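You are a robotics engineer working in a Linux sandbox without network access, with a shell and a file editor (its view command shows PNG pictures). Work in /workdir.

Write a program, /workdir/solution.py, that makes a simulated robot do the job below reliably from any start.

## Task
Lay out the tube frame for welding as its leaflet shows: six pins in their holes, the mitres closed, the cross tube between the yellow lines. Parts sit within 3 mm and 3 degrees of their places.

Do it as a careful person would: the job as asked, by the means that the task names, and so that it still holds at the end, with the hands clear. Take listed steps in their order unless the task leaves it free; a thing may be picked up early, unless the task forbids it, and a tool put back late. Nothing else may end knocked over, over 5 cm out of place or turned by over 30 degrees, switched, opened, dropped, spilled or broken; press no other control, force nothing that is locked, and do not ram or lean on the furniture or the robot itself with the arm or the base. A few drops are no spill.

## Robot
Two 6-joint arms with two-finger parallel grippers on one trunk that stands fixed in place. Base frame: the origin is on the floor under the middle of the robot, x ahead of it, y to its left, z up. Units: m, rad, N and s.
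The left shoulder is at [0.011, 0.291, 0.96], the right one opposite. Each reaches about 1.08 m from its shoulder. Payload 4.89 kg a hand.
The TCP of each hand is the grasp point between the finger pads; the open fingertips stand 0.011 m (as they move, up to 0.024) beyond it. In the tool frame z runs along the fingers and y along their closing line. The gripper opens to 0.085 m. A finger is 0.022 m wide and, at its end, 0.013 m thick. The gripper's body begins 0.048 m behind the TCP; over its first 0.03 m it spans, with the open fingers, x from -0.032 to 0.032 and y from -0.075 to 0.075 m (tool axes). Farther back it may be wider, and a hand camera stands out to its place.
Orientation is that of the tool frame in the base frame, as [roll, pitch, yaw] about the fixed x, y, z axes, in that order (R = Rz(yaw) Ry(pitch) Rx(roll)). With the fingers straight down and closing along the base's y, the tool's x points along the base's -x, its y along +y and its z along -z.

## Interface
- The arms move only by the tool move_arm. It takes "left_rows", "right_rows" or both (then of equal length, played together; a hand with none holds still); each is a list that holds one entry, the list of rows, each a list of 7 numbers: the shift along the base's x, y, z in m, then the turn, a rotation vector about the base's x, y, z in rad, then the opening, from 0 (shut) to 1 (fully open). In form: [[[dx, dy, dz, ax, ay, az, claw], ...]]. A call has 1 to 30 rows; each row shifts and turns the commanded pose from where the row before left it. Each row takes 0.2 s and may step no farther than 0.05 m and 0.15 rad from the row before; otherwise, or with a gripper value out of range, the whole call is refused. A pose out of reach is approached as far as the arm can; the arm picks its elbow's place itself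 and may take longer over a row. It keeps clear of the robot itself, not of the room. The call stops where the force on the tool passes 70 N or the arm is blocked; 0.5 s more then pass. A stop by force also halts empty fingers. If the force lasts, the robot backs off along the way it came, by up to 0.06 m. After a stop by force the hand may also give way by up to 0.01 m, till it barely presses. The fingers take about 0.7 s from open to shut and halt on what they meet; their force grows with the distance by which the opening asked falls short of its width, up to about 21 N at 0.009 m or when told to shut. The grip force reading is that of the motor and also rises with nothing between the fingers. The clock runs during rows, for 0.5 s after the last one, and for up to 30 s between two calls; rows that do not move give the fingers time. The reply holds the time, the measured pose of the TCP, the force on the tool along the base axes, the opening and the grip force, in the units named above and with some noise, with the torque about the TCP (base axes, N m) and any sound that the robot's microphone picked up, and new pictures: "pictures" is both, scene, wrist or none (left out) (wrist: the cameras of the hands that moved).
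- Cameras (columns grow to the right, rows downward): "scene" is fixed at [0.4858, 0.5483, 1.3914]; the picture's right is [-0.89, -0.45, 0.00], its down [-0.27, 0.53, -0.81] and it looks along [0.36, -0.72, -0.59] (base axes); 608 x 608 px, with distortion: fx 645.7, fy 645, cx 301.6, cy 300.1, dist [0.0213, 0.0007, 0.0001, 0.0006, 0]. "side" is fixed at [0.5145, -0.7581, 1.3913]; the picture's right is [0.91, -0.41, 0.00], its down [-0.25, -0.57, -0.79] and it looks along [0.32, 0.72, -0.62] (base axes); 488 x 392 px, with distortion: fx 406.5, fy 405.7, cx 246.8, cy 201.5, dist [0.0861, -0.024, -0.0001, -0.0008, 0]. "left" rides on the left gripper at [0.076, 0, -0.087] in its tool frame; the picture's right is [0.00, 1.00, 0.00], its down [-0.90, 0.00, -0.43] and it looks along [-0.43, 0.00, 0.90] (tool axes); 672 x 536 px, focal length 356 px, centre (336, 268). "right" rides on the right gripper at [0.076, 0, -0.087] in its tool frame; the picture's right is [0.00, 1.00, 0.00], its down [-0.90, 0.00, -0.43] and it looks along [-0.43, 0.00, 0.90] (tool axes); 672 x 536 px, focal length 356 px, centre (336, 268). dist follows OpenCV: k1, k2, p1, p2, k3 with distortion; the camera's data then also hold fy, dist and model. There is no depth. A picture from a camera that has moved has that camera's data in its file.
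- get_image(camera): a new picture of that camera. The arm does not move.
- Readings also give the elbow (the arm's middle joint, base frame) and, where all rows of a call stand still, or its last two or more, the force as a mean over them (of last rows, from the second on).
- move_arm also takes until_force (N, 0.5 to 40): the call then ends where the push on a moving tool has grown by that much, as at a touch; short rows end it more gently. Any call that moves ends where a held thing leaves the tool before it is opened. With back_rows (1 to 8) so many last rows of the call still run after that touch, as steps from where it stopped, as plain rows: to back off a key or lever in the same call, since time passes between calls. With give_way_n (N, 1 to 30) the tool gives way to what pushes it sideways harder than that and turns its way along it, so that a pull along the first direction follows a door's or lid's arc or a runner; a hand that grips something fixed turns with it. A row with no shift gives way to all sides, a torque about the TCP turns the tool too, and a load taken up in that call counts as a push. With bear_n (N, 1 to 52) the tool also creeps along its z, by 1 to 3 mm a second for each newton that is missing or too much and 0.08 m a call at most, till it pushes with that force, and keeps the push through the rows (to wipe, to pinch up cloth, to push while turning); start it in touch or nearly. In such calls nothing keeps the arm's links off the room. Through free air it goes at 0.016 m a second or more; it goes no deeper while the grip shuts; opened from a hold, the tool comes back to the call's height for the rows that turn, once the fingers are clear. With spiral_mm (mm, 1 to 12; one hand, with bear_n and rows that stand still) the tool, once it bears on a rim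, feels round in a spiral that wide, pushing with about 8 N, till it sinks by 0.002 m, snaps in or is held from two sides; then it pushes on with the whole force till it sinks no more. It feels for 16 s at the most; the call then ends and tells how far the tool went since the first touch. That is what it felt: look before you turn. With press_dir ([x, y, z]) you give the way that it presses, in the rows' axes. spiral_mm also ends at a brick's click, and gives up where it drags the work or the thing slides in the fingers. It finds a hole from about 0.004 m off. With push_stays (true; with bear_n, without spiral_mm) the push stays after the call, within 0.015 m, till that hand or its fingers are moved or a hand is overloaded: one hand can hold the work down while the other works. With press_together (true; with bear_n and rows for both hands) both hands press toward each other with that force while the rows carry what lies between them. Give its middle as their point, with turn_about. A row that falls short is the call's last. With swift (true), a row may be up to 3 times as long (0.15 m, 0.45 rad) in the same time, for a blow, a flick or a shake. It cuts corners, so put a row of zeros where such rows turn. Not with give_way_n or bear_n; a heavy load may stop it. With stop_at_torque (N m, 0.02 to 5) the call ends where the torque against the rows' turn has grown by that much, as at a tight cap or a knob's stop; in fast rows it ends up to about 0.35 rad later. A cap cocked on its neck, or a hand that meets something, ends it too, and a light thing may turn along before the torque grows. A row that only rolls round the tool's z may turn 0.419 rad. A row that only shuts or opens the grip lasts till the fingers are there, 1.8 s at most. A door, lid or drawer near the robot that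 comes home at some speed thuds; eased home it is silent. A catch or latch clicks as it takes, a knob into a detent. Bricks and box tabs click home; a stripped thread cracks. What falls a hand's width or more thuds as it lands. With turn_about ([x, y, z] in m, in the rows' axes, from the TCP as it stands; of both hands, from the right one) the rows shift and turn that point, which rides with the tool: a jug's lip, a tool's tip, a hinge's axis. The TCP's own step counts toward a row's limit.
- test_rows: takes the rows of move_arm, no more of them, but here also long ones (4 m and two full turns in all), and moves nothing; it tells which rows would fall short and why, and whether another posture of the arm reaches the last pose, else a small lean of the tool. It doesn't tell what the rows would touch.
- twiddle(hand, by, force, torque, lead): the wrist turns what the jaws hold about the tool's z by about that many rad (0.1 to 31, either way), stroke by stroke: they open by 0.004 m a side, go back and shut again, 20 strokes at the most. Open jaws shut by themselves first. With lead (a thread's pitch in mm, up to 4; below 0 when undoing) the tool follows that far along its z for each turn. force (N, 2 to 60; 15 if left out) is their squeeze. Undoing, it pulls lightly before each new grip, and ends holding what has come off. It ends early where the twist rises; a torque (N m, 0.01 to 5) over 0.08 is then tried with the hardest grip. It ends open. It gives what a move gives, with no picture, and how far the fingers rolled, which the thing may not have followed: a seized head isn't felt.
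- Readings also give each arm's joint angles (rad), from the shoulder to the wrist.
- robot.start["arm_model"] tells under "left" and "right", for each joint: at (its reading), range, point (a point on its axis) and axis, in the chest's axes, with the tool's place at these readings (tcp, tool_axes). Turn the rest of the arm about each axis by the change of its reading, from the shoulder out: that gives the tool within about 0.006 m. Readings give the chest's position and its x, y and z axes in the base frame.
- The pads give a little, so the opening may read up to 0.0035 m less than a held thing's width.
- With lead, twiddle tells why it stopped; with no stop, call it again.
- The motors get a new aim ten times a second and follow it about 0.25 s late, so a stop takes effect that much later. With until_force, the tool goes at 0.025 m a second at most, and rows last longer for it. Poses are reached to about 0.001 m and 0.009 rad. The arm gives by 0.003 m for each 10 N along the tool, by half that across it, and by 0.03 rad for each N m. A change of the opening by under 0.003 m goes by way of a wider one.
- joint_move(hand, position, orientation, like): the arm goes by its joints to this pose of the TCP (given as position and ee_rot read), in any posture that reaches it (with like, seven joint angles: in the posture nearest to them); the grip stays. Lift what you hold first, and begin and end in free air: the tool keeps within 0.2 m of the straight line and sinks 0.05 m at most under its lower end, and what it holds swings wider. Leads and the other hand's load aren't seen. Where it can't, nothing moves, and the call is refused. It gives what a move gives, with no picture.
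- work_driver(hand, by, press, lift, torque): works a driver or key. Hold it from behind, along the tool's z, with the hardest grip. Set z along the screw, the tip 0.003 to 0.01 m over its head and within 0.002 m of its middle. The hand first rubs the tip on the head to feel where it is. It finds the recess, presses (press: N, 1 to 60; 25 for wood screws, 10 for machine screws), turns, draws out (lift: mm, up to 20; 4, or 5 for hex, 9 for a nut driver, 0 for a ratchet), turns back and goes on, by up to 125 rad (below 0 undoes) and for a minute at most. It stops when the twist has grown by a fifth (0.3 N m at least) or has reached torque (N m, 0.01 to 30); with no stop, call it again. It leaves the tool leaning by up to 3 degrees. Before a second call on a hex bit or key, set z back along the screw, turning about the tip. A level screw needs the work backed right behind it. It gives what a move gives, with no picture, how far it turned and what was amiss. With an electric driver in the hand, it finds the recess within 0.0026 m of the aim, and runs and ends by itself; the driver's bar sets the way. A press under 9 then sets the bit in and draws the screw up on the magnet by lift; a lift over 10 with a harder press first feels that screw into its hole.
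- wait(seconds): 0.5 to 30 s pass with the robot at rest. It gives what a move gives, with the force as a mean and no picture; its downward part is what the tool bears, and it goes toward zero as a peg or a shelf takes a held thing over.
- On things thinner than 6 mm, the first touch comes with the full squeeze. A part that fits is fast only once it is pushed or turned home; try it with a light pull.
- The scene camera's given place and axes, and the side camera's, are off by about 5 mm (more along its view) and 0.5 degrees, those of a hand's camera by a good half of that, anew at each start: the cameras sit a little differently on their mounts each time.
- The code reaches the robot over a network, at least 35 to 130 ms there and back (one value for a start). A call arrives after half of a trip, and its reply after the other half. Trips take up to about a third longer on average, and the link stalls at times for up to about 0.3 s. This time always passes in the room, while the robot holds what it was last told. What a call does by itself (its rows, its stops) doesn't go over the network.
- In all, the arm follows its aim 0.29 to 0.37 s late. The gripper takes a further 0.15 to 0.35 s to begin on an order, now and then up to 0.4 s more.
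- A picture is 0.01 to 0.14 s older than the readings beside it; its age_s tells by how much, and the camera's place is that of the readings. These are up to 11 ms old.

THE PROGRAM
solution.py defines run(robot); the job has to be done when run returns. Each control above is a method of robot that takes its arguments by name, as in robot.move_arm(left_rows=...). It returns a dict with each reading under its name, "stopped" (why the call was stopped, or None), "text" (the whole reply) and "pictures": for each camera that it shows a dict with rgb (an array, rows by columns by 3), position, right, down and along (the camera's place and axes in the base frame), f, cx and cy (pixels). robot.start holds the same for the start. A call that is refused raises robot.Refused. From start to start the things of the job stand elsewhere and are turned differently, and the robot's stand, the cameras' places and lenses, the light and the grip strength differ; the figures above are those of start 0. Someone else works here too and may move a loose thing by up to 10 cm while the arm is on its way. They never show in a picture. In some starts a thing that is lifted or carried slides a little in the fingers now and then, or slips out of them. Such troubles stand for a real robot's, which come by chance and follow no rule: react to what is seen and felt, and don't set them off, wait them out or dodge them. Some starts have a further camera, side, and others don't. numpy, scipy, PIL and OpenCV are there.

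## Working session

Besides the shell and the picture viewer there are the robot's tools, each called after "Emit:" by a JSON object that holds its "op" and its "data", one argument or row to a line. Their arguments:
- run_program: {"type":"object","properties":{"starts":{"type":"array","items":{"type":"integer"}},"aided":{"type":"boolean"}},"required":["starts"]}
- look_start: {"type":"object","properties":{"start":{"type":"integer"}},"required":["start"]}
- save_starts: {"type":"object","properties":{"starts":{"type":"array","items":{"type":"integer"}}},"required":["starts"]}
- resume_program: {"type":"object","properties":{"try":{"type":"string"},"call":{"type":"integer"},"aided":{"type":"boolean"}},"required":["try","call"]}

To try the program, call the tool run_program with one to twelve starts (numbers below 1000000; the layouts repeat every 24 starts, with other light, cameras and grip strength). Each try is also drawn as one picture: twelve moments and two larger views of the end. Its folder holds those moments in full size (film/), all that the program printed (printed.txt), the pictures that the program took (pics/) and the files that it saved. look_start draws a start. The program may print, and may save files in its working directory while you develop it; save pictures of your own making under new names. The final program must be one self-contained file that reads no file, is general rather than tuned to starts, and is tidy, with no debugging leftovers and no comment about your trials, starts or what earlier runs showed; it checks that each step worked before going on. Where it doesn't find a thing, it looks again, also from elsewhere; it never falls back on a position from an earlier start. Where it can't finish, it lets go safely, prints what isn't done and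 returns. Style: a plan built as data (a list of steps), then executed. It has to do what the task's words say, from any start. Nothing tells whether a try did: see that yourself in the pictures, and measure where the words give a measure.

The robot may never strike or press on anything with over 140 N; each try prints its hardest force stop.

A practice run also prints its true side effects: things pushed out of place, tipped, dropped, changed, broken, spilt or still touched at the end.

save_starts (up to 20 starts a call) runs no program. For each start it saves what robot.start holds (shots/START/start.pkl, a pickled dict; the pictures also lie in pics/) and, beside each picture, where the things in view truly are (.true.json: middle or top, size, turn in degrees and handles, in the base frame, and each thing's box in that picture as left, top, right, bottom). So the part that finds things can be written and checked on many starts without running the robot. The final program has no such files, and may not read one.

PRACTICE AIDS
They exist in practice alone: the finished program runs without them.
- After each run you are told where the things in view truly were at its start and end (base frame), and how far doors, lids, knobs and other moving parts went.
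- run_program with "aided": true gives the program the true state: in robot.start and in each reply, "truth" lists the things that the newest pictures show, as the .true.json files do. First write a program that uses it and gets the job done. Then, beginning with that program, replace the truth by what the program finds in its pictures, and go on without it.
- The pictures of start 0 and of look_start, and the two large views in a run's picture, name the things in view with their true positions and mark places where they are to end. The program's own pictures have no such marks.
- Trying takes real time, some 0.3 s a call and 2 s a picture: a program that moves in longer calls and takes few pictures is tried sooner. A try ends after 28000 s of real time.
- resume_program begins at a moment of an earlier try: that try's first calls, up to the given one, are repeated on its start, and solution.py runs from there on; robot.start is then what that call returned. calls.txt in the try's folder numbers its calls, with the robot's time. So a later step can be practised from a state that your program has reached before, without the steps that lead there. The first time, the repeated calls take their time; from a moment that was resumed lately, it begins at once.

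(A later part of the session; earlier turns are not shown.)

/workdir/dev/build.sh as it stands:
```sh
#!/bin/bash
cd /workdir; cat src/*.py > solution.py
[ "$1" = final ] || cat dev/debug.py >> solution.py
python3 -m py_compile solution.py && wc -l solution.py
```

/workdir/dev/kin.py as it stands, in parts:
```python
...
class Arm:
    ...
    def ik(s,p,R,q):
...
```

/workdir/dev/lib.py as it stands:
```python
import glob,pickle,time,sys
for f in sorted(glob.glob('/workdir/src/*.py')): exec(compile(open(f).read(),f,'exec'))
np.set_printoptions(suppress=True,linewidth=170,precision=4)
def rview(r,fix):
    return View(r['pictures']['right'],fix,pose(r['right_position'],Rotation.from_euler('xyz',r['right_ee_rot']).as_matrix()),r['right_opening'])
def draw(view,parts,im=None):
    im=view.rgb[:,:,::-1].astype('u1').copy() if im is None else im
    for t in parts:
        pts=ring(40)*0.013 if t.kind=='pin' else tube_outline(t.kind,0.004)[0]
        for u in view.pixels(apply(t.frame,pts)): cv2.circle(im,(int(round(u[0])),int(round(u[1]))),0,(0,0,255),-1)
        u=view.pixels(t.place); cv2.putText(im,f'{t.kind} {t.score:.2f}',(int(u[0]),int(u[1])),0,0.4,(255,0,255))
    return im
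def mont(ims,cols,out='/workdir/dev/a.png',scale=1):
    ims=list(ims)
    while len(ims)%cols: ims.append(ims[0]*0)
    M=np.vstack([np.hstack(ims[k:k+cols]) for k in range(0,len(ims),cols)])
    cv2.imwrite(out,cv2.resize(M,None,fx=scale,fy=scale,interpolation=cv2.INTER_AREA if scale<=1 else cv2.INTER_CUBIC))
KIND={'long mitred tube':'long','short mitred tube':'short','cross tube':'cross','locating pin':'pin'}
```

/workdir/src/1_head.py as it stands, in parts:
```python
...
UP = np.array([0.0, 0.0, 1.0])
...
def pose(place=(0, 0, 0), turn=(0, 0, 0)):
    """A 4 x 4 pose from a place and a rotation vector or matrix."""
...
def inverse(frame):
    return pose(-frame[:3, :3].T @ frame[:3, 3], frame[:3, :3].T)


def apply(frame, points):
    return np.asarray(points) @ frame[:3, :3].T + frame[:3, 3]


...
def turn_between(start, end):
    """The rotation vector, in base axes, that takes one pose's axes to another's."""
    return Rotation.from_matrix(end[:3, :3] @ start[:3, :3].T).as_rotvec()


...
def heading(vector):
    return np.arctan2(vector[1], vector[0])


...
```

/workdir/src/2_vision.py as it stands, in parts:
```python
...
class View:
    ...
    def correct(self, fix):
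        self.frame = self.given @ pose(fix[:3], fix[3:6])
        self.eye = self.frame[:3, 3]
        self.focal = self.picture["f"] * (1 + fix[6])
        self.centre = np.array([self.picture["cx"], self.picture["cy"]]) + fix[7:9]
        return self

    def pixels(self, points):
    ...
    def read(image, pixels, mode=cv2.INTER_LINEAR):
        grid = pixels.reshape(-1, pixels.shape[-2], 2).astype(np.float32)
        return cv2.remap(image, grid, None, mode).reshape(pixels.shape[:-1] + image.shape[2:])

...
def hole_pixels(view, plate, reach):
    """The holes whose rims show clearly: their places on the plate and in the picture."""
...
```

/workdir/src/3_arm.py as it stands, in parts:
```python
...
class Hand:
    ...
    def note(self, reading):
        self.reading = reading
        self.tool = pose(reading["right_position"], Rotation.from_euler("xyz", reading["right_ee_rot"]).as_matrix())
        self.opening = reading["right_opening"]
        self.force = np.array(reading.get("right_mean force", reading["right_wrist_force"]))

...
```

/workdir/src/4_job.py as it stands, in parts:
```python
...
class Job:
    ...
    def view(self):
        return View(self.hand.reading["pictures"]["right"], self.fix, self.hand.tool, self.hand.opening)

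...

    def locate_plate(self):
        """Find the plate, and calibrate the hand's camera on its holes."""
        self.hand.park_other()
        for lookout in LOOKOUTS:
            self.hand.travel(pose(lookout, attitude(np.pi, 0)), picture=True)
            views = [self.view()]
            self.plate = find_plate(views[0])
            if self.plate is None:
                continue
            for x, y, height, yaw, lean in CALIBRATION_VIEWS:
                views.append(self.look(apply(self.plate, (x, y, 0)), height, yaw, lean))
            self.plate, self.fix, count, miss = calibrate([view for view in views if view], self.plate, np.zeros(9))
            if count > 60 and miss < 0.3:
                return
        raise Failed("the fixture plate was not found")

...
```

```bash
cd /workdir
cat >> dev/lib.py <<'E'
import os
def load(run):
    run=run if run.startswith('runs') else 'runs/'+run
    L=pickle.load(open(f'/workdir/{run}/log.pkl','rb')); return L[0],L[1:]
def fixof(L):
    n=[e for e in L if e.get('note')=='locate_plate' and 'fix' in e]; return (n[0]['plate'],n[0]['fix']) if n else (None,np.zeros(9))
def rgbof(run,e,cam='right'):
    run=run if run.startswith('runs') else 'runs/'+run
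    return cv2.imread(f"/workdir/{run}/pics/{e['n']:03d}_{cam}.png")[:,:,::-1].copy()
def lview(run,e,fix):
    r=dict(e); r['pictures']={'right':dict(e['pictures']['right'],rgb=rgbof(run,e))}; return rview(r,fix)
def toolof(r): return pose(r['right_position'],Rotation.from_euler('xyz',r['right_ee_rot']).as_matrix())
def call(L,n): return [e for e in L if e.get('n')==n][0]
E
cat > dev/log.py <<'E'
from lib import *
st,L=load(sys.argv[1]); a,b=(int(sys.argv[2]),int(sys.argv[3])) if len(sys.argv)>3 else (0,9999)
n=0
def f(x,k=1000,d=1): return '['+' '.join(f'{v*k:.{d}f}' for v in x)+']'
def P(x):
    if isinstance(x,dict) and 'frame' in x: return f"{x['kind']}{f(x['frame'][:3,3])}h{np.degrees(heading(x['frame'][:,0])):.1f}/t{np.degrees(np.arccos(np.clip(x['frame'][2,2],-1,1))):.1f}({x['score']:.2f})"
    if isinstance(x,np.ndarray) and x.shape==(4,4): return f(x[:3,3])+f'h{np.degrees(heading(x[:,0])):.2f}'
    if isinstance(x,list): return ' '.join(P(y) for y in x)
    return str(x)
for e in L:
    n=e.get('n',n)
    if not a<=n<=b: continue
    if 'note' in e:
        print('   #',e['note'],P(e['args']) if e['note'] in('lay','put') else '','->',e.get('error') or P(e['out']), P(e['loose']) if e.get('loose') else '', P(e['plate']) if e['note']=='locate_plate' and 'plate' in e else ''); continue
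    if 'right_position' not in e: print(n,e['name']); continue
    T=toolof(e); s=f"{n} {e['t']:.0f}s {'/'.join(w.split(':')[0] for w in e['where'][-3:])} {f(T[:3,3])} y{np.degrees(heading(np.cross(UP,T[:3,1]))):.0f} F{f(e.get('right_mean force',e['right_wrist_force']),1)} o{e['right_opening']*1000:.1f}"
    if e['stopped']: s+=' STOP '+e['stopped'][:90].replace('(right hand)','').replace('the force on the tool changed by as much as was asked','touch')[:60]
    for k in e:
        if 'sound' in k or 'heard' in k: s+=f' {k}:{e[k]}'
    if e['pictures']:
        s+=' PIC'
        for t in e.get('truth',[]):
            if t['name'] in KIND and np.linalg.norm(np.array(t['centre'])-T[:3,3])<0.05: s+=f" <{KIND[t['name']]} {f(np.array(t['centre'])-T[:3,3],1000,0)} y{t['yaw']:.0f} t{t['tilt']}>"
    print(s)
E
ls runs/008_start9/pics | sed -n 8,14p; python3 dev/log.py 008_start9 0 42
```

```text
000_side.png
002_right.json
002_right.png
004_right.json
004_right.png
006_right.json
006_right.png
1 2s g/locate_plate/park_other [603.3 -364.2 1063.4] y180 F[0.4 -0.1 -0.2] o85.0
2 6s g/locate_plate/travel [718.6 30.3 999.1] y-180 F[0.5 0.7 0.1] o85.0 PIC
3 14s locate_plate/look/travel [767.7 84.4 901.4] y-180 F[0.5 0.3 -0.2] o85.0 PIC
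4 18s locate_plate/look/travel [780.2 -3.0 878.6] y90 F[-0.2 0.1 0.2] o85.0 PIC
5 20s locate_plate/look/travel [782.5 101.0 883.4] y90 F[-0.1 -0.1 0.1] o85.0 PIC
6 26s locate_plate/look/travel [760.8 60.1 896.1] y-90 F[-0.1 -0.2 0.3] o85.0 PIC
7 30s locate_plate/look/travel [760.4 147.5 876.8] y-5 F[-0.2 0.5 0.5] o85.0 PIC
8 32s locate_plate/look/travel [726.9 88.4 987.8] y-5 F[-0.4 -0.3 0.3] o85.0 PIC
9 34s locate_plate/look/travel [671.6 -20.8 877.0] y-5 F[-0.2 -0.4 -0.4] o85.0 PIC
   # locate_plate  -> None  [785.7 84.6 783.3]h-0.04
10 45s survey/look/travel [647.0 -259.4 1029.8] y-15 F[-0.3 -0.4 0.2] o85.0 PIC
11 52s survey/look/travel [854.4 -150.2 928.0] y-15 F[1.3 0.3 -0.0] o85.0 PIC
12 62s survey/look/travel [857.1 -310.5 929.2] y-25 F[-0.1 -0.6 -0.1] o85.0 PIC
   # survey  -> None cross[768.1 -259.9 751.3]h-1.7/t0.0(0.89) short[710.7 -194.3 751.3]h160.4/t0.0(0.87) long[734.2 -399.3 751.3]h-10.2/t0.0(0.84) short[773.0 -324.9 751.3]h-12.1/t0.0(0.78) pin[915.3 -328.0 797.3]h0.0/t0.0(1.00) pin[926.2 -275.3 797.3]h0.0/t0.0(1.00) pin[904.8 -381.5 797.3]h0.0/t0.0(1.00) pin[937.5 -223.3 797.3]h0.0/t0.0(0.81) pin[948.9 -171.1 797.3]h0.0/t0.0(0.61) pin[959.6 -118.8 797.3]h0.0/t0.0(0.53) 
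13 68s g/pick/travel [934.9 -225.9 875.9] y-20 F[0.9 0.3 -0.2] o37.9 PIC
   # refit  -> pin[937.6 -223.4 797.3]h0.0/t0.0(0.81)  
14 70s g/pick/travel [934.9 -226.0 877.0] y-20 F[0.5 0.1 0.2] o37.9
15 74s g/pick/travel [935.0 -225.0 794.9] y-20 F[-0.3 0.1 0.2] o37.9
16 76s g/pick/set_jaws [935.1 -223.8 795.5] y-20 F[0.2 2.0 0.4] o25.6 PIC <pin [2 -1 -25] y-101 t0>
17 78s g/pick/travel [934.9 -223.8 878.1] y-20 F[-0.5 -0.3 -1.1] o25.6 PIC <pin [2 -1 -25] y-101 t0>
   # pick  -> pin[2.9 -0.0 -0.2]h0.0/t145.0(0.00)  
18 81s g/put/travel [881.6 158.9 835.3] y10 F[0.1 0.1 -1.7] o25.6 PIC <pin [2 1 -25] y-71 t0>
   # in_hand  -> pin[2.3 0.6 -0.6]h0.0/t145.0(0.69)  
   # plate_in  -> [785.7 84.6 783.3]h-0.04  
19 83s g/put/travel [881.6 158.8 835.5] y10 F[0.1 -0.1 -1.6] o25.6
20 84s g/put/trim [884.4 160.6 837.4] y10 F[0.1 0.2 -1.7] o25.6
21 85s g/put/trim [884.5 160.3 837.9] y10 F[-0.1 -0.1 -1.5] o25.6
22 87s g/put/trim [883.2 159.4 837.9] y10 F[0.1 0.1 -1.5] o25.6
23 88s g/put/trim [884.3 159.7 837.0] y10 F[0.1 0.0 -1.1] o25.6
24 89s g/put/nudge [884.4 159.7 830.7] y10 F[0.0 -0.6 -1.3] o25.6 STOP stopped in row 1 : touch; the  PIC <pin [3 0 -25] y-71 t0>
25 91s g/put/nudge [884.6 159.6 834.9] y10 F[0.1 0.0 -1.7] o25.6 PIC <pin [2 0 -25] y-71 t0>
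26 93s g/put/nudge [884.1 159.2 811.5] y10 F[-5.5 0.1 4.3] o25.6 PIC <pin [2 1 -25] y-71 t0>
27 95s g/put/set_jaws [884.0 159.2 811.5] y10 F[-0.1 0.1 -0.0] o38.1
28 97s g/put/travel [885.1 158.7 879.9] y10 F[-0.4 -0.1 0.1] o38.1 PIC
   # refit  -> pin[885.9 159.0 813.3]h10.0/t0.0(0.83)  
   # put pin[2.9 -0.0 -0.2]h0.0/t145.0(0.00) B5 -> None  
   # lay pin B5 -> None  
29 100s g/pick/travel [948.8 -171.5 877.4] y-10 F[-0.3 -0.3 0.1] o38.1 PIC
   # refit  -> pin[948.0 -171.6 797.3]h0.0/t0.0(0.86)  
30 102s g/pick/travel [947.9 -171.9 878.3] y-10 F[-0.1 0.2 0.1] o38.1
31 106s g/pick/travel [949.1 -172.7 798.0] y-10 F[0.1 0.3 -0.2] o38.1
32 108s g/pick/set_jaws [949.0 -172.5 798.2] y-10 F[0.1 0.6 0.4] o25.5 PIC <pin [-1 1 -28] y-102 t0>
33 110s g/pick/travel [948.9 -172.9 878.8] y-10 F[0.1 0.0 -1.3] o25.5 PIC <pin [-1 1 -29] y-102 t0>
   # pick  -> pin[-1.5 -0.0 0.1]h0.0/t145.0(0.00)  
34 114s g/put/travel [837.2 209.4 840.3] y20 F[0.2 -0.2 -1.6] o25.5 PIC <pin [-0 -0 -28] y-72 t0>
   # in_hand  -> pin[-1.6 0.4 -0.0]h-0.0/t145.0(0.69)  
   # plate_in  -> [785.7 84.6 783.3]h-0.04  
35 115s g/put/travel [837.1 209.4 840.3] y20 F[0.1 0.2 -1.6] o25.5
36 116s g/put/trim [836.9 210.4 840.1] y20 F[0.2 0.1 -1.9] o25.5
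37 119s g/put/nudge [837.0 210.6 814.4] y20 F[-2.3 -0.6 1.8] o25.5 STOP stopped in row 3 : touch; the  PIC <pin [-1 -1 -28] y-72 t0>
38 121s g/put/set_jaws [837.0 210.6 814.4] y20 F[-0.0 0.0 -0.0] o37.6
39 122s g/put/travel [835.9 210.1 880.1] y20 F[-0.1 -0.2 -0.0] o37.6 PIC
   # refit  -> pin[835.8 209.7 813.3]h20.0/t0.0(0.92)  
   # put pin[-1.5 -0.0 0.1]h0.0/t145.0(0.00) A4 -> None  
   # lay pin A4 -> None  
40 126s g/pick/travel [925.1 -276.8 878.7] y-10 F[0.0 -0.3 -0.0] o37.6 PIC
   # refit  -> pin[926.3 -277.5 797.3]h0.0/t0.0(0.78)  
41 128s g/pick/travel [925.6 -277.6 878.8] y-10 F[0.3 0.3 0.2] o37.6
42 132s g/pick/travel [927.5 -278.5 798.1] y-10 F[-0.3 0.1 0.1] o37.6
```

```bash
cd /workdir; python3 dev/log.py 008_start9 86 160
```

```text
86 224s g/pick/travel [915.8 -327.9 878.4] y-20 F[-0.2 0.2 -1.4] o25.4 PIC <pin [0 -0 -27] y-101 t0>
   # pick  -> pin[-0.1 0.0 -0.5]h0.0/t145.0(0.00)  
87 228s g/put/travel [686.7 9.5 838.6] y10 F[0.4 0.1 -1.8] o25.4 PIC <pin [-1 -1 -27] y-71 t0>
   # in_hand  -> pin[-0.4 1.0 -0.7]h0.0/t145.0(0.78)  
   # plate_in  -> [785.7 84.5 783.3]h-0.04  
88 229s g/put/travel [686.7 9.5 838.7] y10 F[0.1 0.1 -1.5] o25.4
89 230s g/put/trim [686.0 11.3 839.3] y10 F[-0.2 0.1 -1.3] o25.4
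90 232s g/put/trim [686.7 10.0 838.9] y10 F[0.0 0.0 -1.8] o25.4
91 233s g/put/trim [685.7 11.2 839.2] y10 F[-0.2 0.1 -1.8] o25.4
92 234s g/put/trim [685.7 11.2 839.1] y10 F[0.2 0.1 -1.6] o25.4
93 236s g/put/nudge [686.2 10.4 813.0] y10 F[0.1 -1.2 -0.2] o25.4 STOP stopped in row 2 : touch; the  PIC <pin [-0 -0 -27] y-71 t0>
94 238s g/put/set_jaws [686.2 10.4 813.1] y10 F[0.1 0.1 -0.1] o38.4
95 240s g/put/travel [686.6 9.6 876.6] y10 F[-0.2 -0.2 0.1] o38.4 PIC
   # refit  -> pin[685.6 9.2 813.3]h10.0/t0.0(0.92)  
   # put pin[-0.1 0.0 -0.5]h0.0/t145.0(0.00) E1 -> None  
   # lay pin E1 -> None  
96 244s g/pick/travel [736.9 -398.9 879.5] y-18 F[0.1 -0.9 -0.3] o31.8 PIC
   # refit  -> long[734.1 -399.8 751.3]h-10.1/t0.0(0.84)  
97 246s g/pick/travel [735.8 -399.0 879.4] y-18 F[-0.0 0.4 -0.1] o31.8
98 251s g/pick/travel [734.2 -398.0 770.4] y-18 F[-0.1 -0.1 0.2] o31.8
99 253s g/pick/set_jaws [734.1 -397.9 770.4] y-18 F[-0.1 0.2 0.6] o19.9 PIC <long [1 -0 -20] y-18 t0>
100 255s g/pick/travel [734.3 -399.0 878.8] y-18 F[-0.1 0.2 -1.9] o19.9 PIC <long [1 0 -20] y-18 t0>
   # pick  -> long[-7.3 0.0 17.7]h0.0/t156.0(0.00)  
101 262s g/put/travel [835.4 -21.3 879.9] y149 F[0.1 0.0 0.2] o0.0 STOP stopped in row 30 : the held thing left the tool; the comman
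   # put long[-7.3 0.0 17.7]h0.0/t156.0(0.00) row 5 -> Failed('it left the fingers')  
102 269s survey/look/travel [649.2 -261.3 1029.7] y-15 F[0.5 -0.3 -0.1] o85.3
103 270s survey/look/travel [649.3 -261.2 1029.6] y-15 F[0.2 -0.1 -0.3] o85.3 PIC
104 277s survey/look/travel [854.7 -150.6 930.2] y-15 F[0.8 0.4 -0.3] o85.3 PIC
105 286s survey/look/travel [858.9 -309.5 929.8] y-25 F[0.1 -0.7 -0.0] o85.3 PIC
   # survey  -> None pin[686.0 22.6 797.3]h0.0/t0.0(0.61) cross[767.9 -260.1 751.3]h178.3/t0.0(0.90) short[710.5 -194.4 751.3]h160.4/t0.0(0.87) short[772.8 -325.0 751.3]h-12.1/t0.0(0.80) 
   # pick  -> Failed('none was found')  
106 292s survey/look/travel [647.2 -260.5 1028.0] y-15 F[-0.8 -0.3 -0.0] o85.3 PIC
107 300s survey/look/travel [853.1 -149.8 926.0] y-15 F[1.0 0.5 -0.2] o85.3 PIC
108 309s survey/look/travel [857.8 -308.1 928.2] y-25 F[0.0 -0.8 0.4] o85.3 PIC
   # survey  -> None pin[878.4 -0.6 797.3]h0.0/t0.0(0.50) pin[685.8 22.9 797.3]h0.0/t0.0(0.58) cross[767.9 -259.8 751.3]h178.3/t0.0(0.89) short[710.3 -194.2 751.3]h160.4/t0.0(0.87) short[744.1 -100.9 751.3]h-178.2/t0.0(0.80) short[772.7 -324.7 751.3]h-12.1/t0.0(0.75) 
   # lay long row 5 -> None  
   # pick  -> Failed('none was found')  
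109 314s survey/look/travel [648.4 -261.2 1027.6] y-15 F[-0.9 0.1 0.1] o85.3 PIC
110 322s survey/look/travel [855.7 -152.6 927.6] y-15 F[0.9 0.4 -0.1] o85.3 PIC
111 330s survey/look/travel [859.5 -312.5 927.1] y-25 F[-0.5 -0.5 0.5] o85.3 PIC
   # survey  -> None pin[686.0 23.0 797.3]h0.0/t0.0(0.61) cross[768.1 -259.9 751.3]h178.3/t0.0(0.89) short[710.6 -194.2 751.3]h160.4/t0.0(0.87) short[772.9 -324.8 751.3]h-12.1/t0.0(0.78) 
   # pick  -> Failed('none was found')  
112 335s survey/look/travel [647.2 -263.2 1031.0] y-15 F[-1.1 0.0 -0.3] o85.3 PIC
113 342s survey/look/travel [854.8 -151.6 927.6] y-15 F[1.3 0.2 -0.2] o85.3 PIC
114 352s survey/look/travel [859.4 -311.3 929.1] y-25 F[0.1 -0.4 0.0] o85.3 PIC
   # survey  -> None pin[686.1 23.0 797.3]h0.0/t0.0(0.61) cross[767.9 -259.7 751.3]h-1.7/t0.0(0.89) short[710.5 -194.1 751.3]h160.4/t0.0(0.87) short[772.8 -324.7 751.3]h-12.1/t0.0(0.80) short[744.3 -100.9 751.3]h-178.2/t0.0(0.80) 
   # lay long row 1 -> None  
115 358s g/pick/travel [709.6 -198.0 878.4] y-20 F[-0.5 0.6 -0.3] o32.2 PIC
   # refit  -> short[710.5 -194.2 751.3]h160.4/t0.0(0.81)  
116 360s g/pick/travel [709.6 -197.4 878.3] y-20 F[-0.6 0.0 -0.1] o32.2
117 365s g/pick/travel [708.7 -196.0 768.1] y-20 F[0.1 -0.1 -0.4] o32.2
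118 367s g/pick/set_jaws [708.7 -196.0 768.2] y-20 F[0.0 0.1 0.4] o20.2 PIC <short [1 0 -18] y160 t0>
119 369s g/pick/travel [709.0 -196.3 878.2] y-20 F[-0.7 -0.2 -1.2] o20.2 PIC <short [1 -1 -18] y160 t0>
   # pick  -> short[-5.9 -0.0 15.9]h180.0/t156.0(0.00)  
120 372s g/put/travel [783.3 184.3 846.4] y-0 F[0.1 0.1 -2.2] o20.2 PIC <short [1 -0 -18] y180 t0>
   # in_hand  -> short[-7.1 0.5 21.0]h-179.8/t155.4(0.80)  
   # plate_in  -> [785.4 84.7 783.3]h-0.04  
121 374s g/put/travel [782.0 184.4 851.3] y0 F[-0.3 -0.4 -1.9] o20.2
122 375s g/put/trim [782.9 185.9 851.4] y0 F[0.0 0.0 -1.7] o20.2
123 377s g/put/trim [782.8 186.5 851.0] y-0 F[0.2 0.1 -1.7] o20.2
124 378s g/put/trim [783.2 185.5 851.5] y0 F[0.2 -0.2 -1.6] o20.2
125 379s g/put/trim [783.4 185.5 850.7] y0 F[0.1 -0.1 -1.6] o20.2
126 382s g/put/nudge [783.0 186.2 810.5] y0 F[0.2 0.1 -0.3] o20.2 PIC <short [1 -0 -18] y-180 t0>
127 384s g/put/set_jaws [783.0 186.2 809.4] y-0 F[0.0 0.1 0.2] o32.5
128 386s g/put/travel [782.1 185.7 877.6] y-0 F[-0.2 -0.5 0.1] o32.5 PIC
   # refit  -> short[783.7 185.8 793.3]h179.9/t0.0(0.90)  
   # put short[-5.9 -0.0 15.9]h180.0/t156.0(0.00) column A -> None  
   # lay short column A -> None  
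129 390s g/pick/travel [768.9 -325.7 880.6] y-12 F[-0.4 -0.5 0.1] o32.5 PIC
   # refit  -> short[772.9 -325.0 751.3]h-12.0/t0.0(0.85)  
130 392s g/pick/travel [769.7 -326.1 879.4] y-12 F[-0.2 -0.2 0.2] o32.5
131 397s g/pick/travel [771.7 -325.7 770.7] y-12 F[0.1 -0.0 -0.1] o32.5
132 400s g/pick/set_jaws [771.7 -325.7 770.8] y-12 F[-0.0 0.0 0.5] o20.2 PIC <short [1 -0 -21] y-12 t0>
133 401s g/pick/travel [770.9 -326.7 877.3] y-12 F[-0.4 -0.2 -1.3] o20.2 PIC <short [2 -0 -21] y-12 t0>
   # pick  -> short[-7.0 -0.0 18.2]h0.0/t156.0(0.00)  
134 404s g/put/travel [784.0 -18.0 849.3] y-0 F[0.5 0.1 -1.7] o20.2 PIC <short [2 0 -20] y0 t0>
   # in_hand  -> short[-6.9 1.0 21.8]h-0.1/t154.1(0.84)  
   # plate_in  -> [785.8 84.4 783.3]h-0.03  
135 406s g/put/travel [781.5 -16.9 852.8] y-0 F[-0.1 -0.1 -1.6] o20.2
136 407s g/put/trim [782.6 -15.4 851.3] y-0 F[0.2 -0.1 -1.8] o20.2
137 410s g/put/nudge [782.2 -14.4 812.5] y-0 F[0.4 -0.8 2.7] o20.2 STOP stopped in row 3 : touch; the  PIC <short [2 0 -20] y0 t0>
138 412s g/put/set_jaws [782.2 -14.5 812.5] y0 F[0.1 -0.0 0.1] o32.4
139 414s g/put/travel [782.1 -14.4 878.5] y0 F[-0.1 -0.2 0.2] o32.4 PIC
   # refit  -> short[783.7 -15.2 793.3]h0.2/t0.0(0.91)  
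   # put short[-7.0 -0.0 18.2]h0.0/t156.0(0.00) column F -> None  
   # lay short column F -> None  
140 421s g/pick/travel [768.0 -260.8 877.7] y178 F[-0.3 -0.5 0.6] o32.4 PIC
   # refit  -> cross[768.4 -260.2 751.3]h-1.6/t0.0(0.88)  
141 422s g/pick/travel [768.5 -261.5 877.8] y178 F[0.2 -0.2 0.4] o32.4
142 428s g/pick/travel [769.9 -261.3 769.5] y178 F[-0.2 0.1 -0.1] o32.4
143 430s g/pick/set_jaws [769.8 -261.3 769.6] y178 F[-0.0 -0.3 0.1] o20.0 PIC <cross [-2 0 -20] y-1 t0>
144 432s g/pick/travel [770.2 -262.0 876.3] y178 F[-0.1 -0.2 -0.6] o20.0 PIC <cross [-1 0 -19] y-1 t0>
   # pick  -> cross[-6.3 0.0 17.2]h180.0/t156.0(0.00)  
145 438s g/put/travel [786.5 82.4 848.6] y-0 F[-0.3 0.0 -1.9] o20.0
146 439s g/put/travel [786.5 82.4 848.2] y-0 F[0.1 -0.2 -1.6] o20.0 PIC <cross [2 1 -20] y-180 t0>
   # in_hand  -> cross[-7.4 0.2 21.0]h180.0/t153.8(0.85)  
   # plate_in  -> [785.5 84.7 783.3]h-0.05  
147 441s g/put/travel [784.8 83.3 851.5] y-0 F[-0.1 -0.2 -0.9] o20.0
148 442s g/put/trim [783.4 84.8 850.9] y-0 F[-0.3 0.1 -1.3] o20.0
149 444s g/put/trim [782.2 85.5 851.6] y-0 F[0.1 0.3 -1.6] o20.0
150 445s g/put/trim [782.6 84.3 851.1] y0 F[-0.3 -0.2 -1.5] o20.0
151 446s g/put/trim [782.6 84.4 851.6] y-0 F[0.3 0.0 -1.4] o20.0
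152 449s g/put/nudge [781.4 85.8 813.7] y-0 F[0.5 0.0 1.1] o20.0 PIC <cross [3 0 -20] y180 t2>
153 451s g/put/set_jaws [781.0 85.8 812.6] y-0 F[0.1 0.1 0.4] o32.4
154 453s g/put/travel [782.0 85.3 879.2] y-0 F[-0.1 -0.3 0.2] o32.4 PIC
   # refit  -> cross[782.5 85.2 793.3]h179.6/t0.0(0.85)  
   # put cross[-6.3 0.0 17.2]h180.0/t156.0(0.00) yellow lines -> None  
   # lay cross yellow lines -> None  
155 454s _run_code/look/travel [735.2 91.3 972.0] y-10 F[-0.6 -0.3 0.3] o32.4 PIC
```

```bash
cd /workdir; cat > dev/t6.py <<'E'
from lib import *
for run in sys.argv[1:]:
    st,L=load(run); pl,fix=fixof(L)
    es=[e for e in L if 'n' in e and e['pictures'] and e['n']<=9]
    vs=[lview(run,e,fix) for e in es]
    seen=[hole_pixels(v,pl,0.0015) for v in vs]
    print(run,pl[:3,3],fix*[1e3,1e3,1e3,1e3,1e3,1e3,1e3,1,1])
    for e,v,(p,px) in zip(es,vs,seen):
        r=v.pixels(apply(pl,p))-px
        T=toolof(e); c=inverse(T)@v.given
        print(e['n'],len(p),r.mean(0).round(2),r.std(0).round(2),c[:3,3]*1000,Rotation.from_matrix(c[:3,:3]).as_rotvec(),e['pictures']['right']['age_s'])
    spread = np.array([0.004] * 3 + [0.006] * 3 + [0.006, 1.5, 1.5])
    def misses(x):
        frame = pose(x[:3], UP * x[3])
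        rows = [(view.correct(x[4:]).pixels(apply(frame, places)) - pixels).ravel() for view, (places, pixels) in zip(vs, seen)]
        return np.concatenate(rows + [0.1 * x[4:] / spread])
    fit=least_squares(misses,np.r_[pl[:3,3],0,fix],x_scale='jac'); C=np.linalg.inv(fit.jac.T@fit.jac)*fit.fun.var()
    print(fit.x*1000); print(np.sqrt(np.diag(C))*1000, fit.fun.std())
E
python3 dev/t6.py 008_start9 008_start0 008_start15
```

```text
[ WARN:0@0.894] global loadsave.cpp:275 findDecoder imread_('/workdir/runs/008_start9/pics/003_right.png'): can't open/read file: check file path/integrity
Traceback (most recent call last):
  File "/workdir/dev/t6.py", line 5, in <module>
    vs=[lview(run,e,fix) for e in es]
        ~~~~~^^^^^^^^^^^
  File "/workdir/dev/lib.py", line 29, in lview
    r=dict(e); r['pictures']={'right':dict(e['pictures']['right'],rgb=rgbof(run,e))}; return rview(r,fix)
                                                                      ~~~~~^^^^^^^
  File "/workdir/dev/lib.py", line 27, in rgbof
    return cv2.imread(f"/workdir/{run}/pics/{e['n']:03d}_{cam}.png")[:,:,::-1].copy()
           ~~~~~~~~~~~~~~~~~~~~~~~~~~~~~~~~~~~~~~~~~~~~~~~~~~~~~~~~~^^^^^^^^^^
TypeError: 'NoneType' object is not subscriptable
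```

```bash
cd /workdir; ls runs/008_start9/pics | grep png | tr '\n' ' '; head -12 runs/008_start9/calls.txt
```

```text
000_left.png 000_right.png 000_scene.png 000_side.png 002_right.png 004_right.png 006_right.png 007_right.png 009_right.png 011_right.png 012_right.png 014_right.png 015_right.png 017_right.png 019_right.png 021_right.png 026_right.png 027_right.png 028_right.png 036_right.png 037_right.png 038_right.png 041_right.png 042_right.png 047_right.png 048_right.png 049_right.png 053_right.png 056_right.png 057_right.png 061_right.png 062_right.png 064_right.png 071_right.png 072_right.png 073_right.png 076_right.png 077_right.png 081_right.png 082_right.png 083_right.png 090_right.png 093_right.png 094_right.png 098_right.png 099_right.png 100_right.png 105_right.png 107_right.png 108_right.png 112_right.png 113_right.png 114_right.png 121_right.png 123_right.png 125_right.png 128_right.png 130_right.png 134_right.png 135_right.png 136_right.png 138_right.png 139_right.png 140_right.png 142_right.png 143_right.png 144_right.png 146_right.png 147_right.png 148_right.png 150_right.png 153_right.png 154_right.png 155_right.png 162_right.png 164_right.png 165_right.png 169_right.png 170_right.png 171_right.png 174_right.png 176_right.png 177_right.png 181_right.png 182_right.png 184_right.png 191_right.png 193_right.png 194_right.png 1 2.4 s move_arm
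2 5.7 s move_arm
3 13.9 s move_arm
4 17.9 s move_arm
5 19.7 s move_arm
6 26.2 s move_arm
7 30.2 s move_arm
8 32.2 s move_arm
9 34.4 s move_arm
10 45.2 s move_arm
11 52.4 s move_arm
12 62.4 s move_arm
```

```bash
cd /workdir; python3 - <<'E'
s=open('dev/lib.py').read()
s=s.replace("""'rb')); return L[0],L[1:]""","""'rb'))
    for cam in ('right','left','scene','side'):
        fs=sorted(glob.glob(f'/workdir/{run}/pics/*_{cam}.png'),key=lambda f:int(os.path.basename(f).split('_')[0]))
        fs=[f for f in fs if not os.path.basename(f).startswith('000')]
        es=[e for e in L[1:] if cam in e.get('pictures',{})]
        for e,f in zip(es[::-1],fs[::-1]): e['pictures'][cam]['file']=f
    return L[0],L[1:]""")
s=s.replace("""cv2.imread(f"/workdir/{run}/pics/{e['n']:03d}_{cam}.png")""","""cv2.imread(e['pictures'][cam]['file'])""")
open('dev/lib.py','w').write(s)
E
python3 dev/t6.py 008_start9 008_start0 008_start15
```

```text
008_start9 [0.7857 0.0846 0.7833] [-0.8261  2.2507  1.5158 -6.6969  5.7732 -3.1323  1.4123 -0.6916 -0.4992]
2 26 [-0.01 -0.19] [0.07 0.05] [ 76.532   -0.7561 -87.6565] [-0.3496 -0.3481  1.5416] 0.024
3 23 [-0.23  0.13] [0.06 0.17] [ 76.5897  -0.4935 -87.5685] [-0.3509 -0.3486  1.5423] 0.046
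4 21 [ 0.07 -0.12] [0.09 0.12] [ 76.0772  -0.4776 -87.9366] [-0.3477 -0.348   1.5404] 0.031
5 20 [ 0.12 -0.11] [0.22 0.2 ] [ 75.5037  -0.4851 -87.7041] [-0.3478 -0.3471  1.5423] 0.039
6 23 [0.02 0.08] [0.11 0.1 ] [ 76.9057   0.4844 -87.65  ] [-0.3495 -0.3502  1.5425] 0.03
7 21 [-0.07  0.  ] [0.08 0.09] [ 76.5642   0.6058 -87.8268] [-0.3479 -0.3486  1.5416] 0.039
8 28 [0.05 0.24] [0.17 0.12] [ 76.6488   0.7901 -87.4839] [-0.3479 -0.349   1.5425] 0.048
9 16 [ 0.17 -0.04] [0.08 0.08] [ 76.1032   0.4129 -87.4098] [-0.3486 -0.3488  1.5429] 0.048
[ 785.7052   84.582   783.3185   -0.6989   -0.8431    2.2126    1.5725   -6.7222    5.8161   -3.1668    1.0549 -709.1899 -563.2928]
[  0.0116   0.0086   0.0509   0.1655   0.0458   0.0476   0.1167   0.3324   0.1954   0.1636   0.5162  86.3827 144.4457] 0.1750541642682736
008_start0 [0.7857 0.0854 0.7834] [ 2.8137  0.9289  1.2657  3.1954 -4.5077 -4.1055 -0.4235 -0.4733 -0.5586]
2 27 [0.14 0.06] [0.06 0.09] [ 76.8744   0.3739 -87.3462] [-0.3492 -0.3502  1.5435] 0.044
3 25 [-0.07 -0.3 ] [0.08 0.09] [ 76.4885   0.1147 -87.477 ] [-0.3498 -0.3495  1.5424] 0.041
4 22 [-0.06  0.06] [0.09 0.09] [ 77.2178  -0.3805 -87.0708] [-0.3485 -0.3487  1.5433] 0.042
5 22 [0.11 0.21] [0.09 0.07] [ 76.6605  -0.7706 -87.079 ] [-0.3494 -0.3473  1.5445] 0.047
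6 23 [0.04 0.12] [0.09 0.1 ] [ 75.8742   0.568  -87.507 ] [-0.3484 -0.349   1.5446] 0.025
7 23 [-0.07 -0.1 ] [0.05 0.05] [ 76.0662  -0.4279 -87.6389] [-0.348  -0.3486  1.5436] 0.026
8 28 [-0.14 -0.  ] [0.07 0.06] [ 75.9366  -0.1743 -87.2987] [-0.3473 -0.3478  1.5441] 0.038
9 18 [ 0.09 -0.07] [0.05 0.04] [ 76.189   -0.2419 -87.3312] [-0.3486 -0.3491  1.5446] 0.039
[ 785.6716   85.4292  783.3782    1.0194    2.8227    0.9345    1.2831    3.2976   -4.547    -4.1278   -0.5777 -476.6166 -590.5962]
[  0.01     0.0072   0.0434   0.1392   0.0405   0.0422   0.103    0.2665   0.1575   0.1326   0.4434  72.7876 114.8217] 0.1448663294279358
008_start15 [0.7855 0.0839 0.7828] [-3.9781  0.449   1.7155  3.9527 -3.5049 -1.5987 -2.5399 -0.9515 -0.4328]
2 29 [ 0.22 -0.14] [0.07 0.07] [ 76.4802  -0.6214 -87.5476] [-0.3468 -0.3516  1.5447] 0.02
3 24 [-0.09  0.17] [0.15 0.12] [ 76.5445  -0.5591 -87.8002] [-0.347  -0.3482  1.5447] 0.03
4 21 [-0.04 -0.08] [0.06 0.04] [ 75.9551  -0.4778 -88.0198] [-0.3504 -0.3492  1.5443] 0.033
5 22 [0.07 0.03] [0.09 0.12] [ 75.7092  -0.5729 -87.5825] [-0.3497 -0.3504  1.5447] 0.023
6 23 [-0.02 -0.16] [0.07 0.08] [ 77.2799   0.2351 -87.4801] [-0.35   -0.3476  1.5444] 0.031
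7 19 [0.02 0.02] [0.1  0.08] [ 76.7316   0.7719 -87.5666] [-0.3518 -0.3487  1.5448] 0.037
8 28 [-0.19  0.19] [0.09 0.1 ] [ 76.455    0.6592 -87.7526] [-0.351  -0.3473  1.5453] 0.024
9 18 [ 0.08 -0.02] [0.13 0.08] [ 76.3707   0.6589 -87.5713] [-0.3508 -0.3474  1.5454] 0.026
[ 785.5224   83.9225  782.7644   -0.1851   -3.9956    0.4392    1.724     4.0962   -3.4593   -1.6127   -2.5027 -964.2548 -502.1741]
[  0.0103   0.0075   0.0457   0.1468   0.0404   0.0421   0.1067   0.303    0.1727   0.1435   0.4627  76.8366 128.4225] 0.15555272808444948
```

```bash
cd /workdir; cat > dev/t7.py <<'E'
from lib import *
for run in sys.argv[1:]:
    st,L=load(run); pl,fix=fixof(L)
    es=[e for e in L if 'n' in e and e['pictures']]
    Ts=[toolof(e) for e in es]
    Cs=[pose(p['position'],Rotation.from_matrix(np.column_stack([p['right'],p['down'],p['along']])).as_matrix()) for p in [e['pictures']['right'] for e in es]]
    def res(x,show=False):
        M=pose(x[:3],x[3:6]); out=[]
        for T,C in zip(Ts,Cs):
            T2=C@inverse(M); out.append(np.r_[T[:3,3]-T2[:3,3]-x[6:9],turn_between(T2,T)-x[9:12]])
        return np.array(out).ravel()
    fit=least_squares(res,np.r_[0.076,0,-0.087,-0.348,-0.348,1.543,np.zeros(6)])
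    r=res(fit.x).reshape(-1,6)*1000
    print(run,fit.x*1000,r.std(0))
    if run==sys.argv[1]:
        for e,a in list(zip(es,r))[:26]: print(e['n'],a.round(2),e['right_position'],e['right_joint angles'][-1])
E
python3 dev/t7.py 008_start9 008_start0 008_start15
```

```text
008_start9 [  76.2119    0.0489  -86.7523 -348.7966 -348.592  1543.1108    0.332     0.5502   -0.8868   -0.5152    0.7746   -1.4681] [0.1373 0.159  0.174  0.6256 0.5702 0.7122]
2 [-0.04  0.09 -0.04  0.   -0.49 -0.18] [0.7186, 0.0303, 0.9991] 0.424
3 [-0.   -0.18 -0.01 -0.59  0.63  0.46] [0.7677, 0.0844, 0.9014] 0.468
4 [ 0.08 -0.03 -0.1  -0.38 -0.53 -1.36] [0.7802, -0.003, 0.8786] 1.836
5 [ 0.11  0.11  0.12 -1.03 -0.58  0.39] [0.7825, 0.101, 0.8834] 2.019
6 [ 0.07 -0.07 -0.17 -0.96 -0.14  1.15] [0.7608, 0.0601, 0.8961] -1.105
7 [-0.14  0.02 -0.22  0.38 -0.32 -0.21] [0.7604, 0.1475, 0.8768] -2.503
8 [-0.38  0.15  0.05 -0.1  -0.44  0.71] [0.7269, 0.0884, 0.9878] -2.532
9 [ 0.07 -0.23  0.34  0.36 -0.77  1.18] [0.6716, -0.0208, 0.877] -2.635
10 [-0.17  0.28  0.26 -0.54  0.17  0.08] [0.647, -0.2594, 1.0298] -2.812
11 [ 0.25 -0.18 -0.04 -0.23 -0.04 -0.55] [0.8544, -0.1502, 0.928] -2.702
12 [ 0.17 -0.08  0.14  0.77 -0.12  0.51] [0.8571, -0.3105, 0.9292] -2.721
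13 [-0.09 -0.2   0.24 -0.74 -0.18 -1.38] [0.9349, -0.2259, 0.8759] -2.728
16 [-0.01  0.07  0.04  0.31 -0.28  0.19] [0.9351, -0.2238, 0.7955] -2.726
17 [ 0.08 -0.13  0.34 -0.19 -0.27 -0.79] [0.9349, -0.2238, 0.8781] -2.724
18 [ 0.08 -0.04  0.07  0.24 -0.64  0.07] [0.8816, 0.1589, 0.8353] -2.847
24 [ 0.03 -0.13 -0.14  0.04 -0.84 -0.31] [0.8844, 0.1597, 0.8307] -2.85
25 [ 0.21 -0.02 -0.02  0.13  0.23  0.  ] [0.8846, 0.1596, 0.8349] -2.85
26 [ 0.26 -0.16  0.09  0.49  0.07 -0.34] [0.8841, 0.1592, 0.8115] -2.85
28 [-0.08  0.11 -0.02  0.34  0.28  0.42] [0.8851, 0.1587, 0.8799] -2.852
29 [-0.02  0.11  0.05  0.96 -0.12  0.45] [0.9488, -0.1715, 0.8774] -2.845
32 [ 0.15 -0.13 -0.05  0.69  0.17  0.78] [0.949, -0.1725, 0.7982] -2.847
33 [ 0.2  -0.37  0.25 -0.42 -0.   -0.67] [0.9489, -0.1729, 0.8788] -2.847
34 [ 0.04 -0.02 -0.23 -0.84 -0.31 -0.35] [0.8372, 0.2094, 0.8403] -2.948
37 [ 0.15 -0.09  0.27  0.98 -0.11 -0.08] [0.837, 0.2106, 0.8144] -2.95
39 [-0.02  0.11 -0.13 -0.46 -0.88 -0.79] [0.8359, 0.2101, 0.8801] -2.95
40 [-0.03 -0.01  0.17 -0.4  -0.32  0.2 ] [0.9251, -0.2768, 0.8787] -2.965
008_start0 [  76.2747   -0.0461  -86.6229 -348.7444 -348.7157 1542.6302    0.3868   -0.4551   -0.742    -0.3547    0.5611    1.225 ] [0.1391 0.1525 0.1635 0.5506 0.6201 0.6908]
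008_start15 [  76.2818   -0.0152  -86.6305 -349.0011 -348.7607 1542.9711    0.4108    0.8459   -0.9347    1.08     -0.2395    1.4753] [0.1535 0.1564 0.1359 0.5213 0.6309 0.7042]
```

```bash
cd /workdir; cat > dev/t8.py <<'E'
from lib import *
import kin
st,L=load(sys.argv[1]); arm=kin.Arm(st,'right')
es=[e for e in L if 'right_position' in e]
Q=[]
for e,nx in zip(es,es[1:]):
    if e['stopped'] or 'aim' not in nx: continue
    q0=np.array(e['right_joint angles'])[[0,1,3,4,5,6]]; T=toolof(e); A=nx['aim']
    if np.linalg.norm(T[:3,3]-A[:3,3])>0.006: continue
    qm,_=arm.ik(T[:3,3],T[:3,:3],q0); qa,_=arm.ik(A[:3,3],A[:3,:3],q0)
    Q.append((e['n'],qm,qa,q0))
    if int(sys.argv[2])<=e['n']<=int(sys.argv[3]): print(e['n'],e['where'][-1][:6],(qa[:3]*1000).round(1),(qm[:3]*1000).round(1),((qm-qa)*1000).round(1),((T[:3,3]-A[:3,3])*1000).round(1))
qm=np.array([q[1] for q in Q]); q0=np.array([q[3] for q in Q])
for j in range(6):
    ps=np.linspace(0.0008,0.004,20000); s=np.abs(np.exp(2j*np.pi*qm[:,j][None]/ps[:,None]).mean(1)); print(j,ps[s.argmax()],s.max(), np.std([(q[1]-q[2])[j] for q in Q]))
E
python3 dev/t8.py 008_start9 13 70
```

```text
13 travel [ 144.5  943.4 1120.4] [ 141.9  939.3 1134.3] [-2.7 -4.1 13.9  8.1 -0.8 -0.1] [-2.6 -2.6 -2.4]
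14 travel [ 144.3  943.7 1119.8] [ 141.7  937.9 1134. ] [-2.6 -5.8 14.2  6.6 -0.7 -0. ] [-2.7 -2.6 -1.3]
15 travel [ 144.3 1054.9 1132.5] [ 143.  1052.4 1144.2] [-1.3 -2.6 11.7  7.1 -0.1  1.1] [-2.6 -1.6 -2.4]
16 set_ja [ 144.3 1054.9 1132.5] [ 143.4 1051.6 1144.5] [-0.9 -3.4 12.   8.1 -3.5  1. ] [-2.5 -0.4 -1.8]
17 travel [ 144.3  943.7 1119.8] [ 144.3  937.7 1131.1] [-0.  -6.  11.3  3.3 -0.3  2.1] [-2.7 -0.4 -0.2]
18 travel [ 527.3 1295.5  519.5] [ 527.4 1289.1  538.8] [ 0.1 -6.4 19.3 14.  -2.9  0.5] [-1.9 -0.2 -2.2]
19 travel [ 527.8 1299.8  510.6] [ 527.3 1288.6  539.3] [ -0.4 -11.2  28.8  18.7  -3.2   0.1] [-2.5 -1.1 -2. ]
20 trim:5 [ 528.2 1311.9  480.1] [ 529.7 1305.4  498.9] [ 1.5 -6.5 18.9 11.8  2.9 -1.4] [-2.2 -0.3 -2.1]
21 trim:5 [ 526.3 1306.1  492.1] [ 527.1 1301.   506.8] [ 0.8 -5.1 14.7  9.2 -0.7 -1.3] [-1.8  0.1 -1.7]
22 trim:5 [ 526.9 1304.8  496. ] [ 526.9 1293.6  522.2] [  0.  -11.3  26.2  14.8  -4.4  -1.4] [-2.8 -0.4 -1.3]
23 trim:5 [ 527.7 1311.4  483.7] [ 528.6 1302.4  506.4] [ 0.8 -9.  22.6 12.2  0.1 -3.9] [-2.6 -0.6 -1.8]
25 nudge: [ 528.5 1305.4  506.1] [ 528.3 1305.6  505.2] [-0.2  0.2 -1.  -0.7 -0.1 -0.2] [ 0.2 -0.1  0.2]
26 nudge: [ 528.5 1339.3  507.6] [ 527.6 1330.   516.9] [-0.9 -9.4  9.2  1.7 -2.5 -0.3] [-0.3 -0.5  4.2]
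27 set_ja [ 528.5 1339.3  507.6] [ 528.  1330.5  515.1] [-0.5 -8.8  7.5 -1.  -1.2 -0.5] [-0.4 -0.5  4.2]
28 travel [ 528.5 1260.9  484.2] [ 526.9 1258.7  484.6] [-1.7 -2.2  0.5 -1.1 -1.9 -1.5] [ 0.7 -1.   1.6]
29 travel [ 179.9  984.3 1045.4] [ 178.2  984.1 1047.6] [-1.7 -0.2  2.2  1.5 -4.9  1.6] [-0.1 -0.4 -0.9]
30 travel [ 179.4  981.7 1050.7] [ 178.5  981.  1051. ] [-1.  -0.6  0.3 -1.5 -2.6  2.3] [-0.1 -0.3 -0. ]
31 travel [ 179.4 1090.9 1062.5] [ 177.2 1091.1 1058.8] [-2.2  0.3 -3.7 -4.4 -3.3  1.2] [ 1.1 -1.1  0.7]
32 set_ja [ 179.4 1090.8 1062.5] [ 176.9 1090.4 1060. ] [-2.5 -0.5 -2.5 -3.3 -5.4  0.8] [ 1.  -0.9  0.9]
33 travel [ 179.4  981.7 1050.7] [ 177.   982.  1047.7] [-2.4  0.3 -3.  -3.6 -3.4  1. ] [ 0.9 -1.3  0.5]
34 travel [ 578.8 1243.3  624.5] [ 577.3 1241.7  627.7] [-1.5 -1.5  3.2  2.5 -3.7  3.8] [ 0.3 -0.6  0.1]
35 travel [ 579.2 1244.6  621.8] [ 577.3 1241.4  628.3] [-1.9 -3.1  6.5  4.3 -3.9  3.5] [ 0.2 -1.   0.1]
36 trim:5 [ 581.1 1247.7  615.2] [ 580.4 1245.8  619.5] [-0.7 -2.   4.3  2.3  1.   5.7] [ 0.1 -1.1 -0. ]
38 set_ja [ 580.  1277.9  621.5] [ 580.6 1278.4  620.2] [ 0.5  0.6 -1.3 -1.2  2.3  0.5] [0. 0. 0.]
39 travel [ 580.  1204.9  602.6] [ 580.8 1199.1  609.7] [ 0.8 -5.8  7.1  0.8  2.4  0.7] [-1.1 -0.5  1.8]
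40 travel [  45.7  871.7 1274.9] [  45.9  868.6 1279.8] [ 0.1 -3.1  4.9  1.8  1.4 -6. ] [-1.3 -0.3  0.4]
41 travel [  44.4  871.  1276.2] [  44.8  869.2 1278.5] [ 0.3 -1.9  2.3  0.3  1.5 -5.9] [-0.7 -0.1  0.5]
42 travel [  44.4  990.  1286.2] [  43.4  990.8 1281.8] [-1.   0.8 -4.4 -3.5  0.7 -7. ] [ 1.2 -1.   0.8]
43 set_ja [  44.4  990.  1286.2] [  44.   990.3 1281.5] [-0.5  0.4 -4.7 -4.4  1.  -6.5] [ 1.2 -0.6  1.2]
44 travel [  44.4  871.  1276.2] [  45.4  871.1 1273.4] [ 0.9  0.1 -2.8 -2.9  1.8 -5.4] [0.4 0.4 0.9]
45 travel [ 363.2 1038.5 1049.1] [ 358.6 1033.  1063.6] [-4.6 -5.6 14.5  9.9 -5.4  0.1] [-1.1 -3.5 -0.9]
46 travel [ 364.1 1040.  1046.1] [ 360.9 1036.5 1056.7] [-3.2 -3.5 10.7  8.1 -4.6  1.2] [-0.8 -2.3 -1.1]
47 trim:5 [ 367.4 1043.5 1035.2] [ 365.7 1041.8 1042.5] [-1.6 -1.7  7.3  7.8  0.9  0.6] [-0.3 -2.  -0.8]
48 trim:5 [ 365.8 1041.6 1038.8] [ 365.6 1041.7 1042.7] [-0.1  0.1  3.9  7.5  6.4 -0.1] [ 0.3 -1.7 -0.5]
49 trim:5 [ 364.3 1039.9 1042.1] [ 361.3 1038.5 1042.8] [-3.  -1.4  0.7 -4.7 -3.6 -6.7] [ 0.3 -1.9 -0.2]
50 trim:5 [ 367.2 1041.4 1045.3] [ 364.3 1042.5 1042.6] [-2.8  1.  -2.7 -5.  -6.9 -3.5] [ 0.8 -0.7 -0.7]
52 nudge: [ 364.  1042.8 1040.5] [ 364.8 1040.7 1043.8] [ 0.9 -2.1  3.3  0.8  2.5  0.8] [-0.9 -0.1  0.3]
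53 nudge: [ 364.  1084.8 1042. ] [ 363.4 1075.2 1051.2] [-0.5 -9.6  9.3  2.1  4.  -2.3] [-0.9 -1.9  4.3]
54 set_ja [ 364.  1084.8 1042. ] [ 363.2 1075.1 1052.9] [-0.8 -9.7 11.   5.8  3.  -4.4] [-0.9 -1.9  4.3]
55 travel [ 364.   994.7 1029.7] [ 366.9  989.3 1041.4] [ 2.9 -5.4 11.6 10.5  5.1 -1.4] [-2.5  0.6  0.8]
56 travel [ 212.4 1032.5  952.9] [ 214.6 1032.3  954.7] [ 2.2 -0.2  1.8  3.7  6.5  3.2] [-0.5  0.5  0.1]
57 travel [ 213.  1033.8  950.3] [ 216.2 1032.3  954.3] [ 3.1 -1.5  4.1  4.6  7.   3.9] [-1.1  1.   0.2]
58 travel [ 213.  1139.9  961.9] [ 214.8 1138.3  967.3] [ 1.7 -1.7  5.4  5.8  6.2  2.8] [-1.  -0.1 -0. ]
59 set_ja [ 213.  1139.9  961.9] [ 214.9 1138.2  967.2] [ 1.9 -1.7  5.2  5.6  6.3  2.9] [-1.   0.   0.1]
60 travel [ 213.  1033.8  950.3] [ 215.7 1031.9  953.7] [ 2.7 -1.9  3.4  3.4  6.7  3.6] [-0.9  0.7  0.8]
61 travel [ 636.3  880.5 1377.8] [ 638.   875.3 1385.7] [ 1.7 -5.3  7.8  3.2  6.2  3.2] [-1.8 -1.4  1.3]
62 travel [ 637.4  880.8 1377.2] [ 639.5  877.1 1382.8] [ 2.1 -3.7  5.6  2.5  6.6  3.7] [-1.6 -0.8  1. ]
63 trim:5 [ 635.3  884.6 1371.5] [ 637.6  882.4 1376.5] [ 2.3 -2.2  5.   5.8  6.1 -1.9] [-1.3 -0.3  0.7]
64 trim:5 [ 635.   883.  1372.2] [ 639.3  883.7 1374.3] [ 4.3  0.7  2.2  6.3 13.1  2.5] [-0.9 -0.   0.1]
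65 trim:5 [ 633.1  880.2 1375. ] [ 634.4  878.5 1383.1] [ 1.2 -1.6  8.2 14.4  4.3  0.5] [-0.9 -0.7  0.4]
66 trim:5 [ 636.2  882.5 1369. ] [ 638.4  880.9 1372.2] [ 2.3 -1.6  3.2  1.8  6.2  4.6] [-1.2 -0.3  0.3]
68 set_ja [ 637.8  922.3 1371. ] [ 637.2  922.1 1371.7] [-0.6 -0.3  0.8  1.1 -2.3 -0.6] [0. 0. 0.]
69 travel [ 637.8  825.7 1359. ] [ 637.2  825.8 1360.4] [-0.6  0.1  1.4  1.6 -0.4 -0.5] [ 0.1 -0.5 -0.5]
70 travel [ -68.7  811.  1393.5] [ -70.   807.2 1402.8] [-1.3 -3.7  9.3  8.  -0.9 -4.8] [-2.  -0.7 -0.1]
0 0.0011081754087704386 0.22965632213095577 0.002362319357438956
1 0.001085774288714436 0.22180290547668258 0.0038915652474522306
2 0.0011592179608980449 0.2480087060666479 0.007858141521506058
3 0.0024940047002350117 0.24717575808060516 0.006223199949121267
4 0.0014582729136456824 0.22857738368138172 0.004244889613715108
5 0.0012297814890744538 0.26686921602212815 0.0032935960883016977
```

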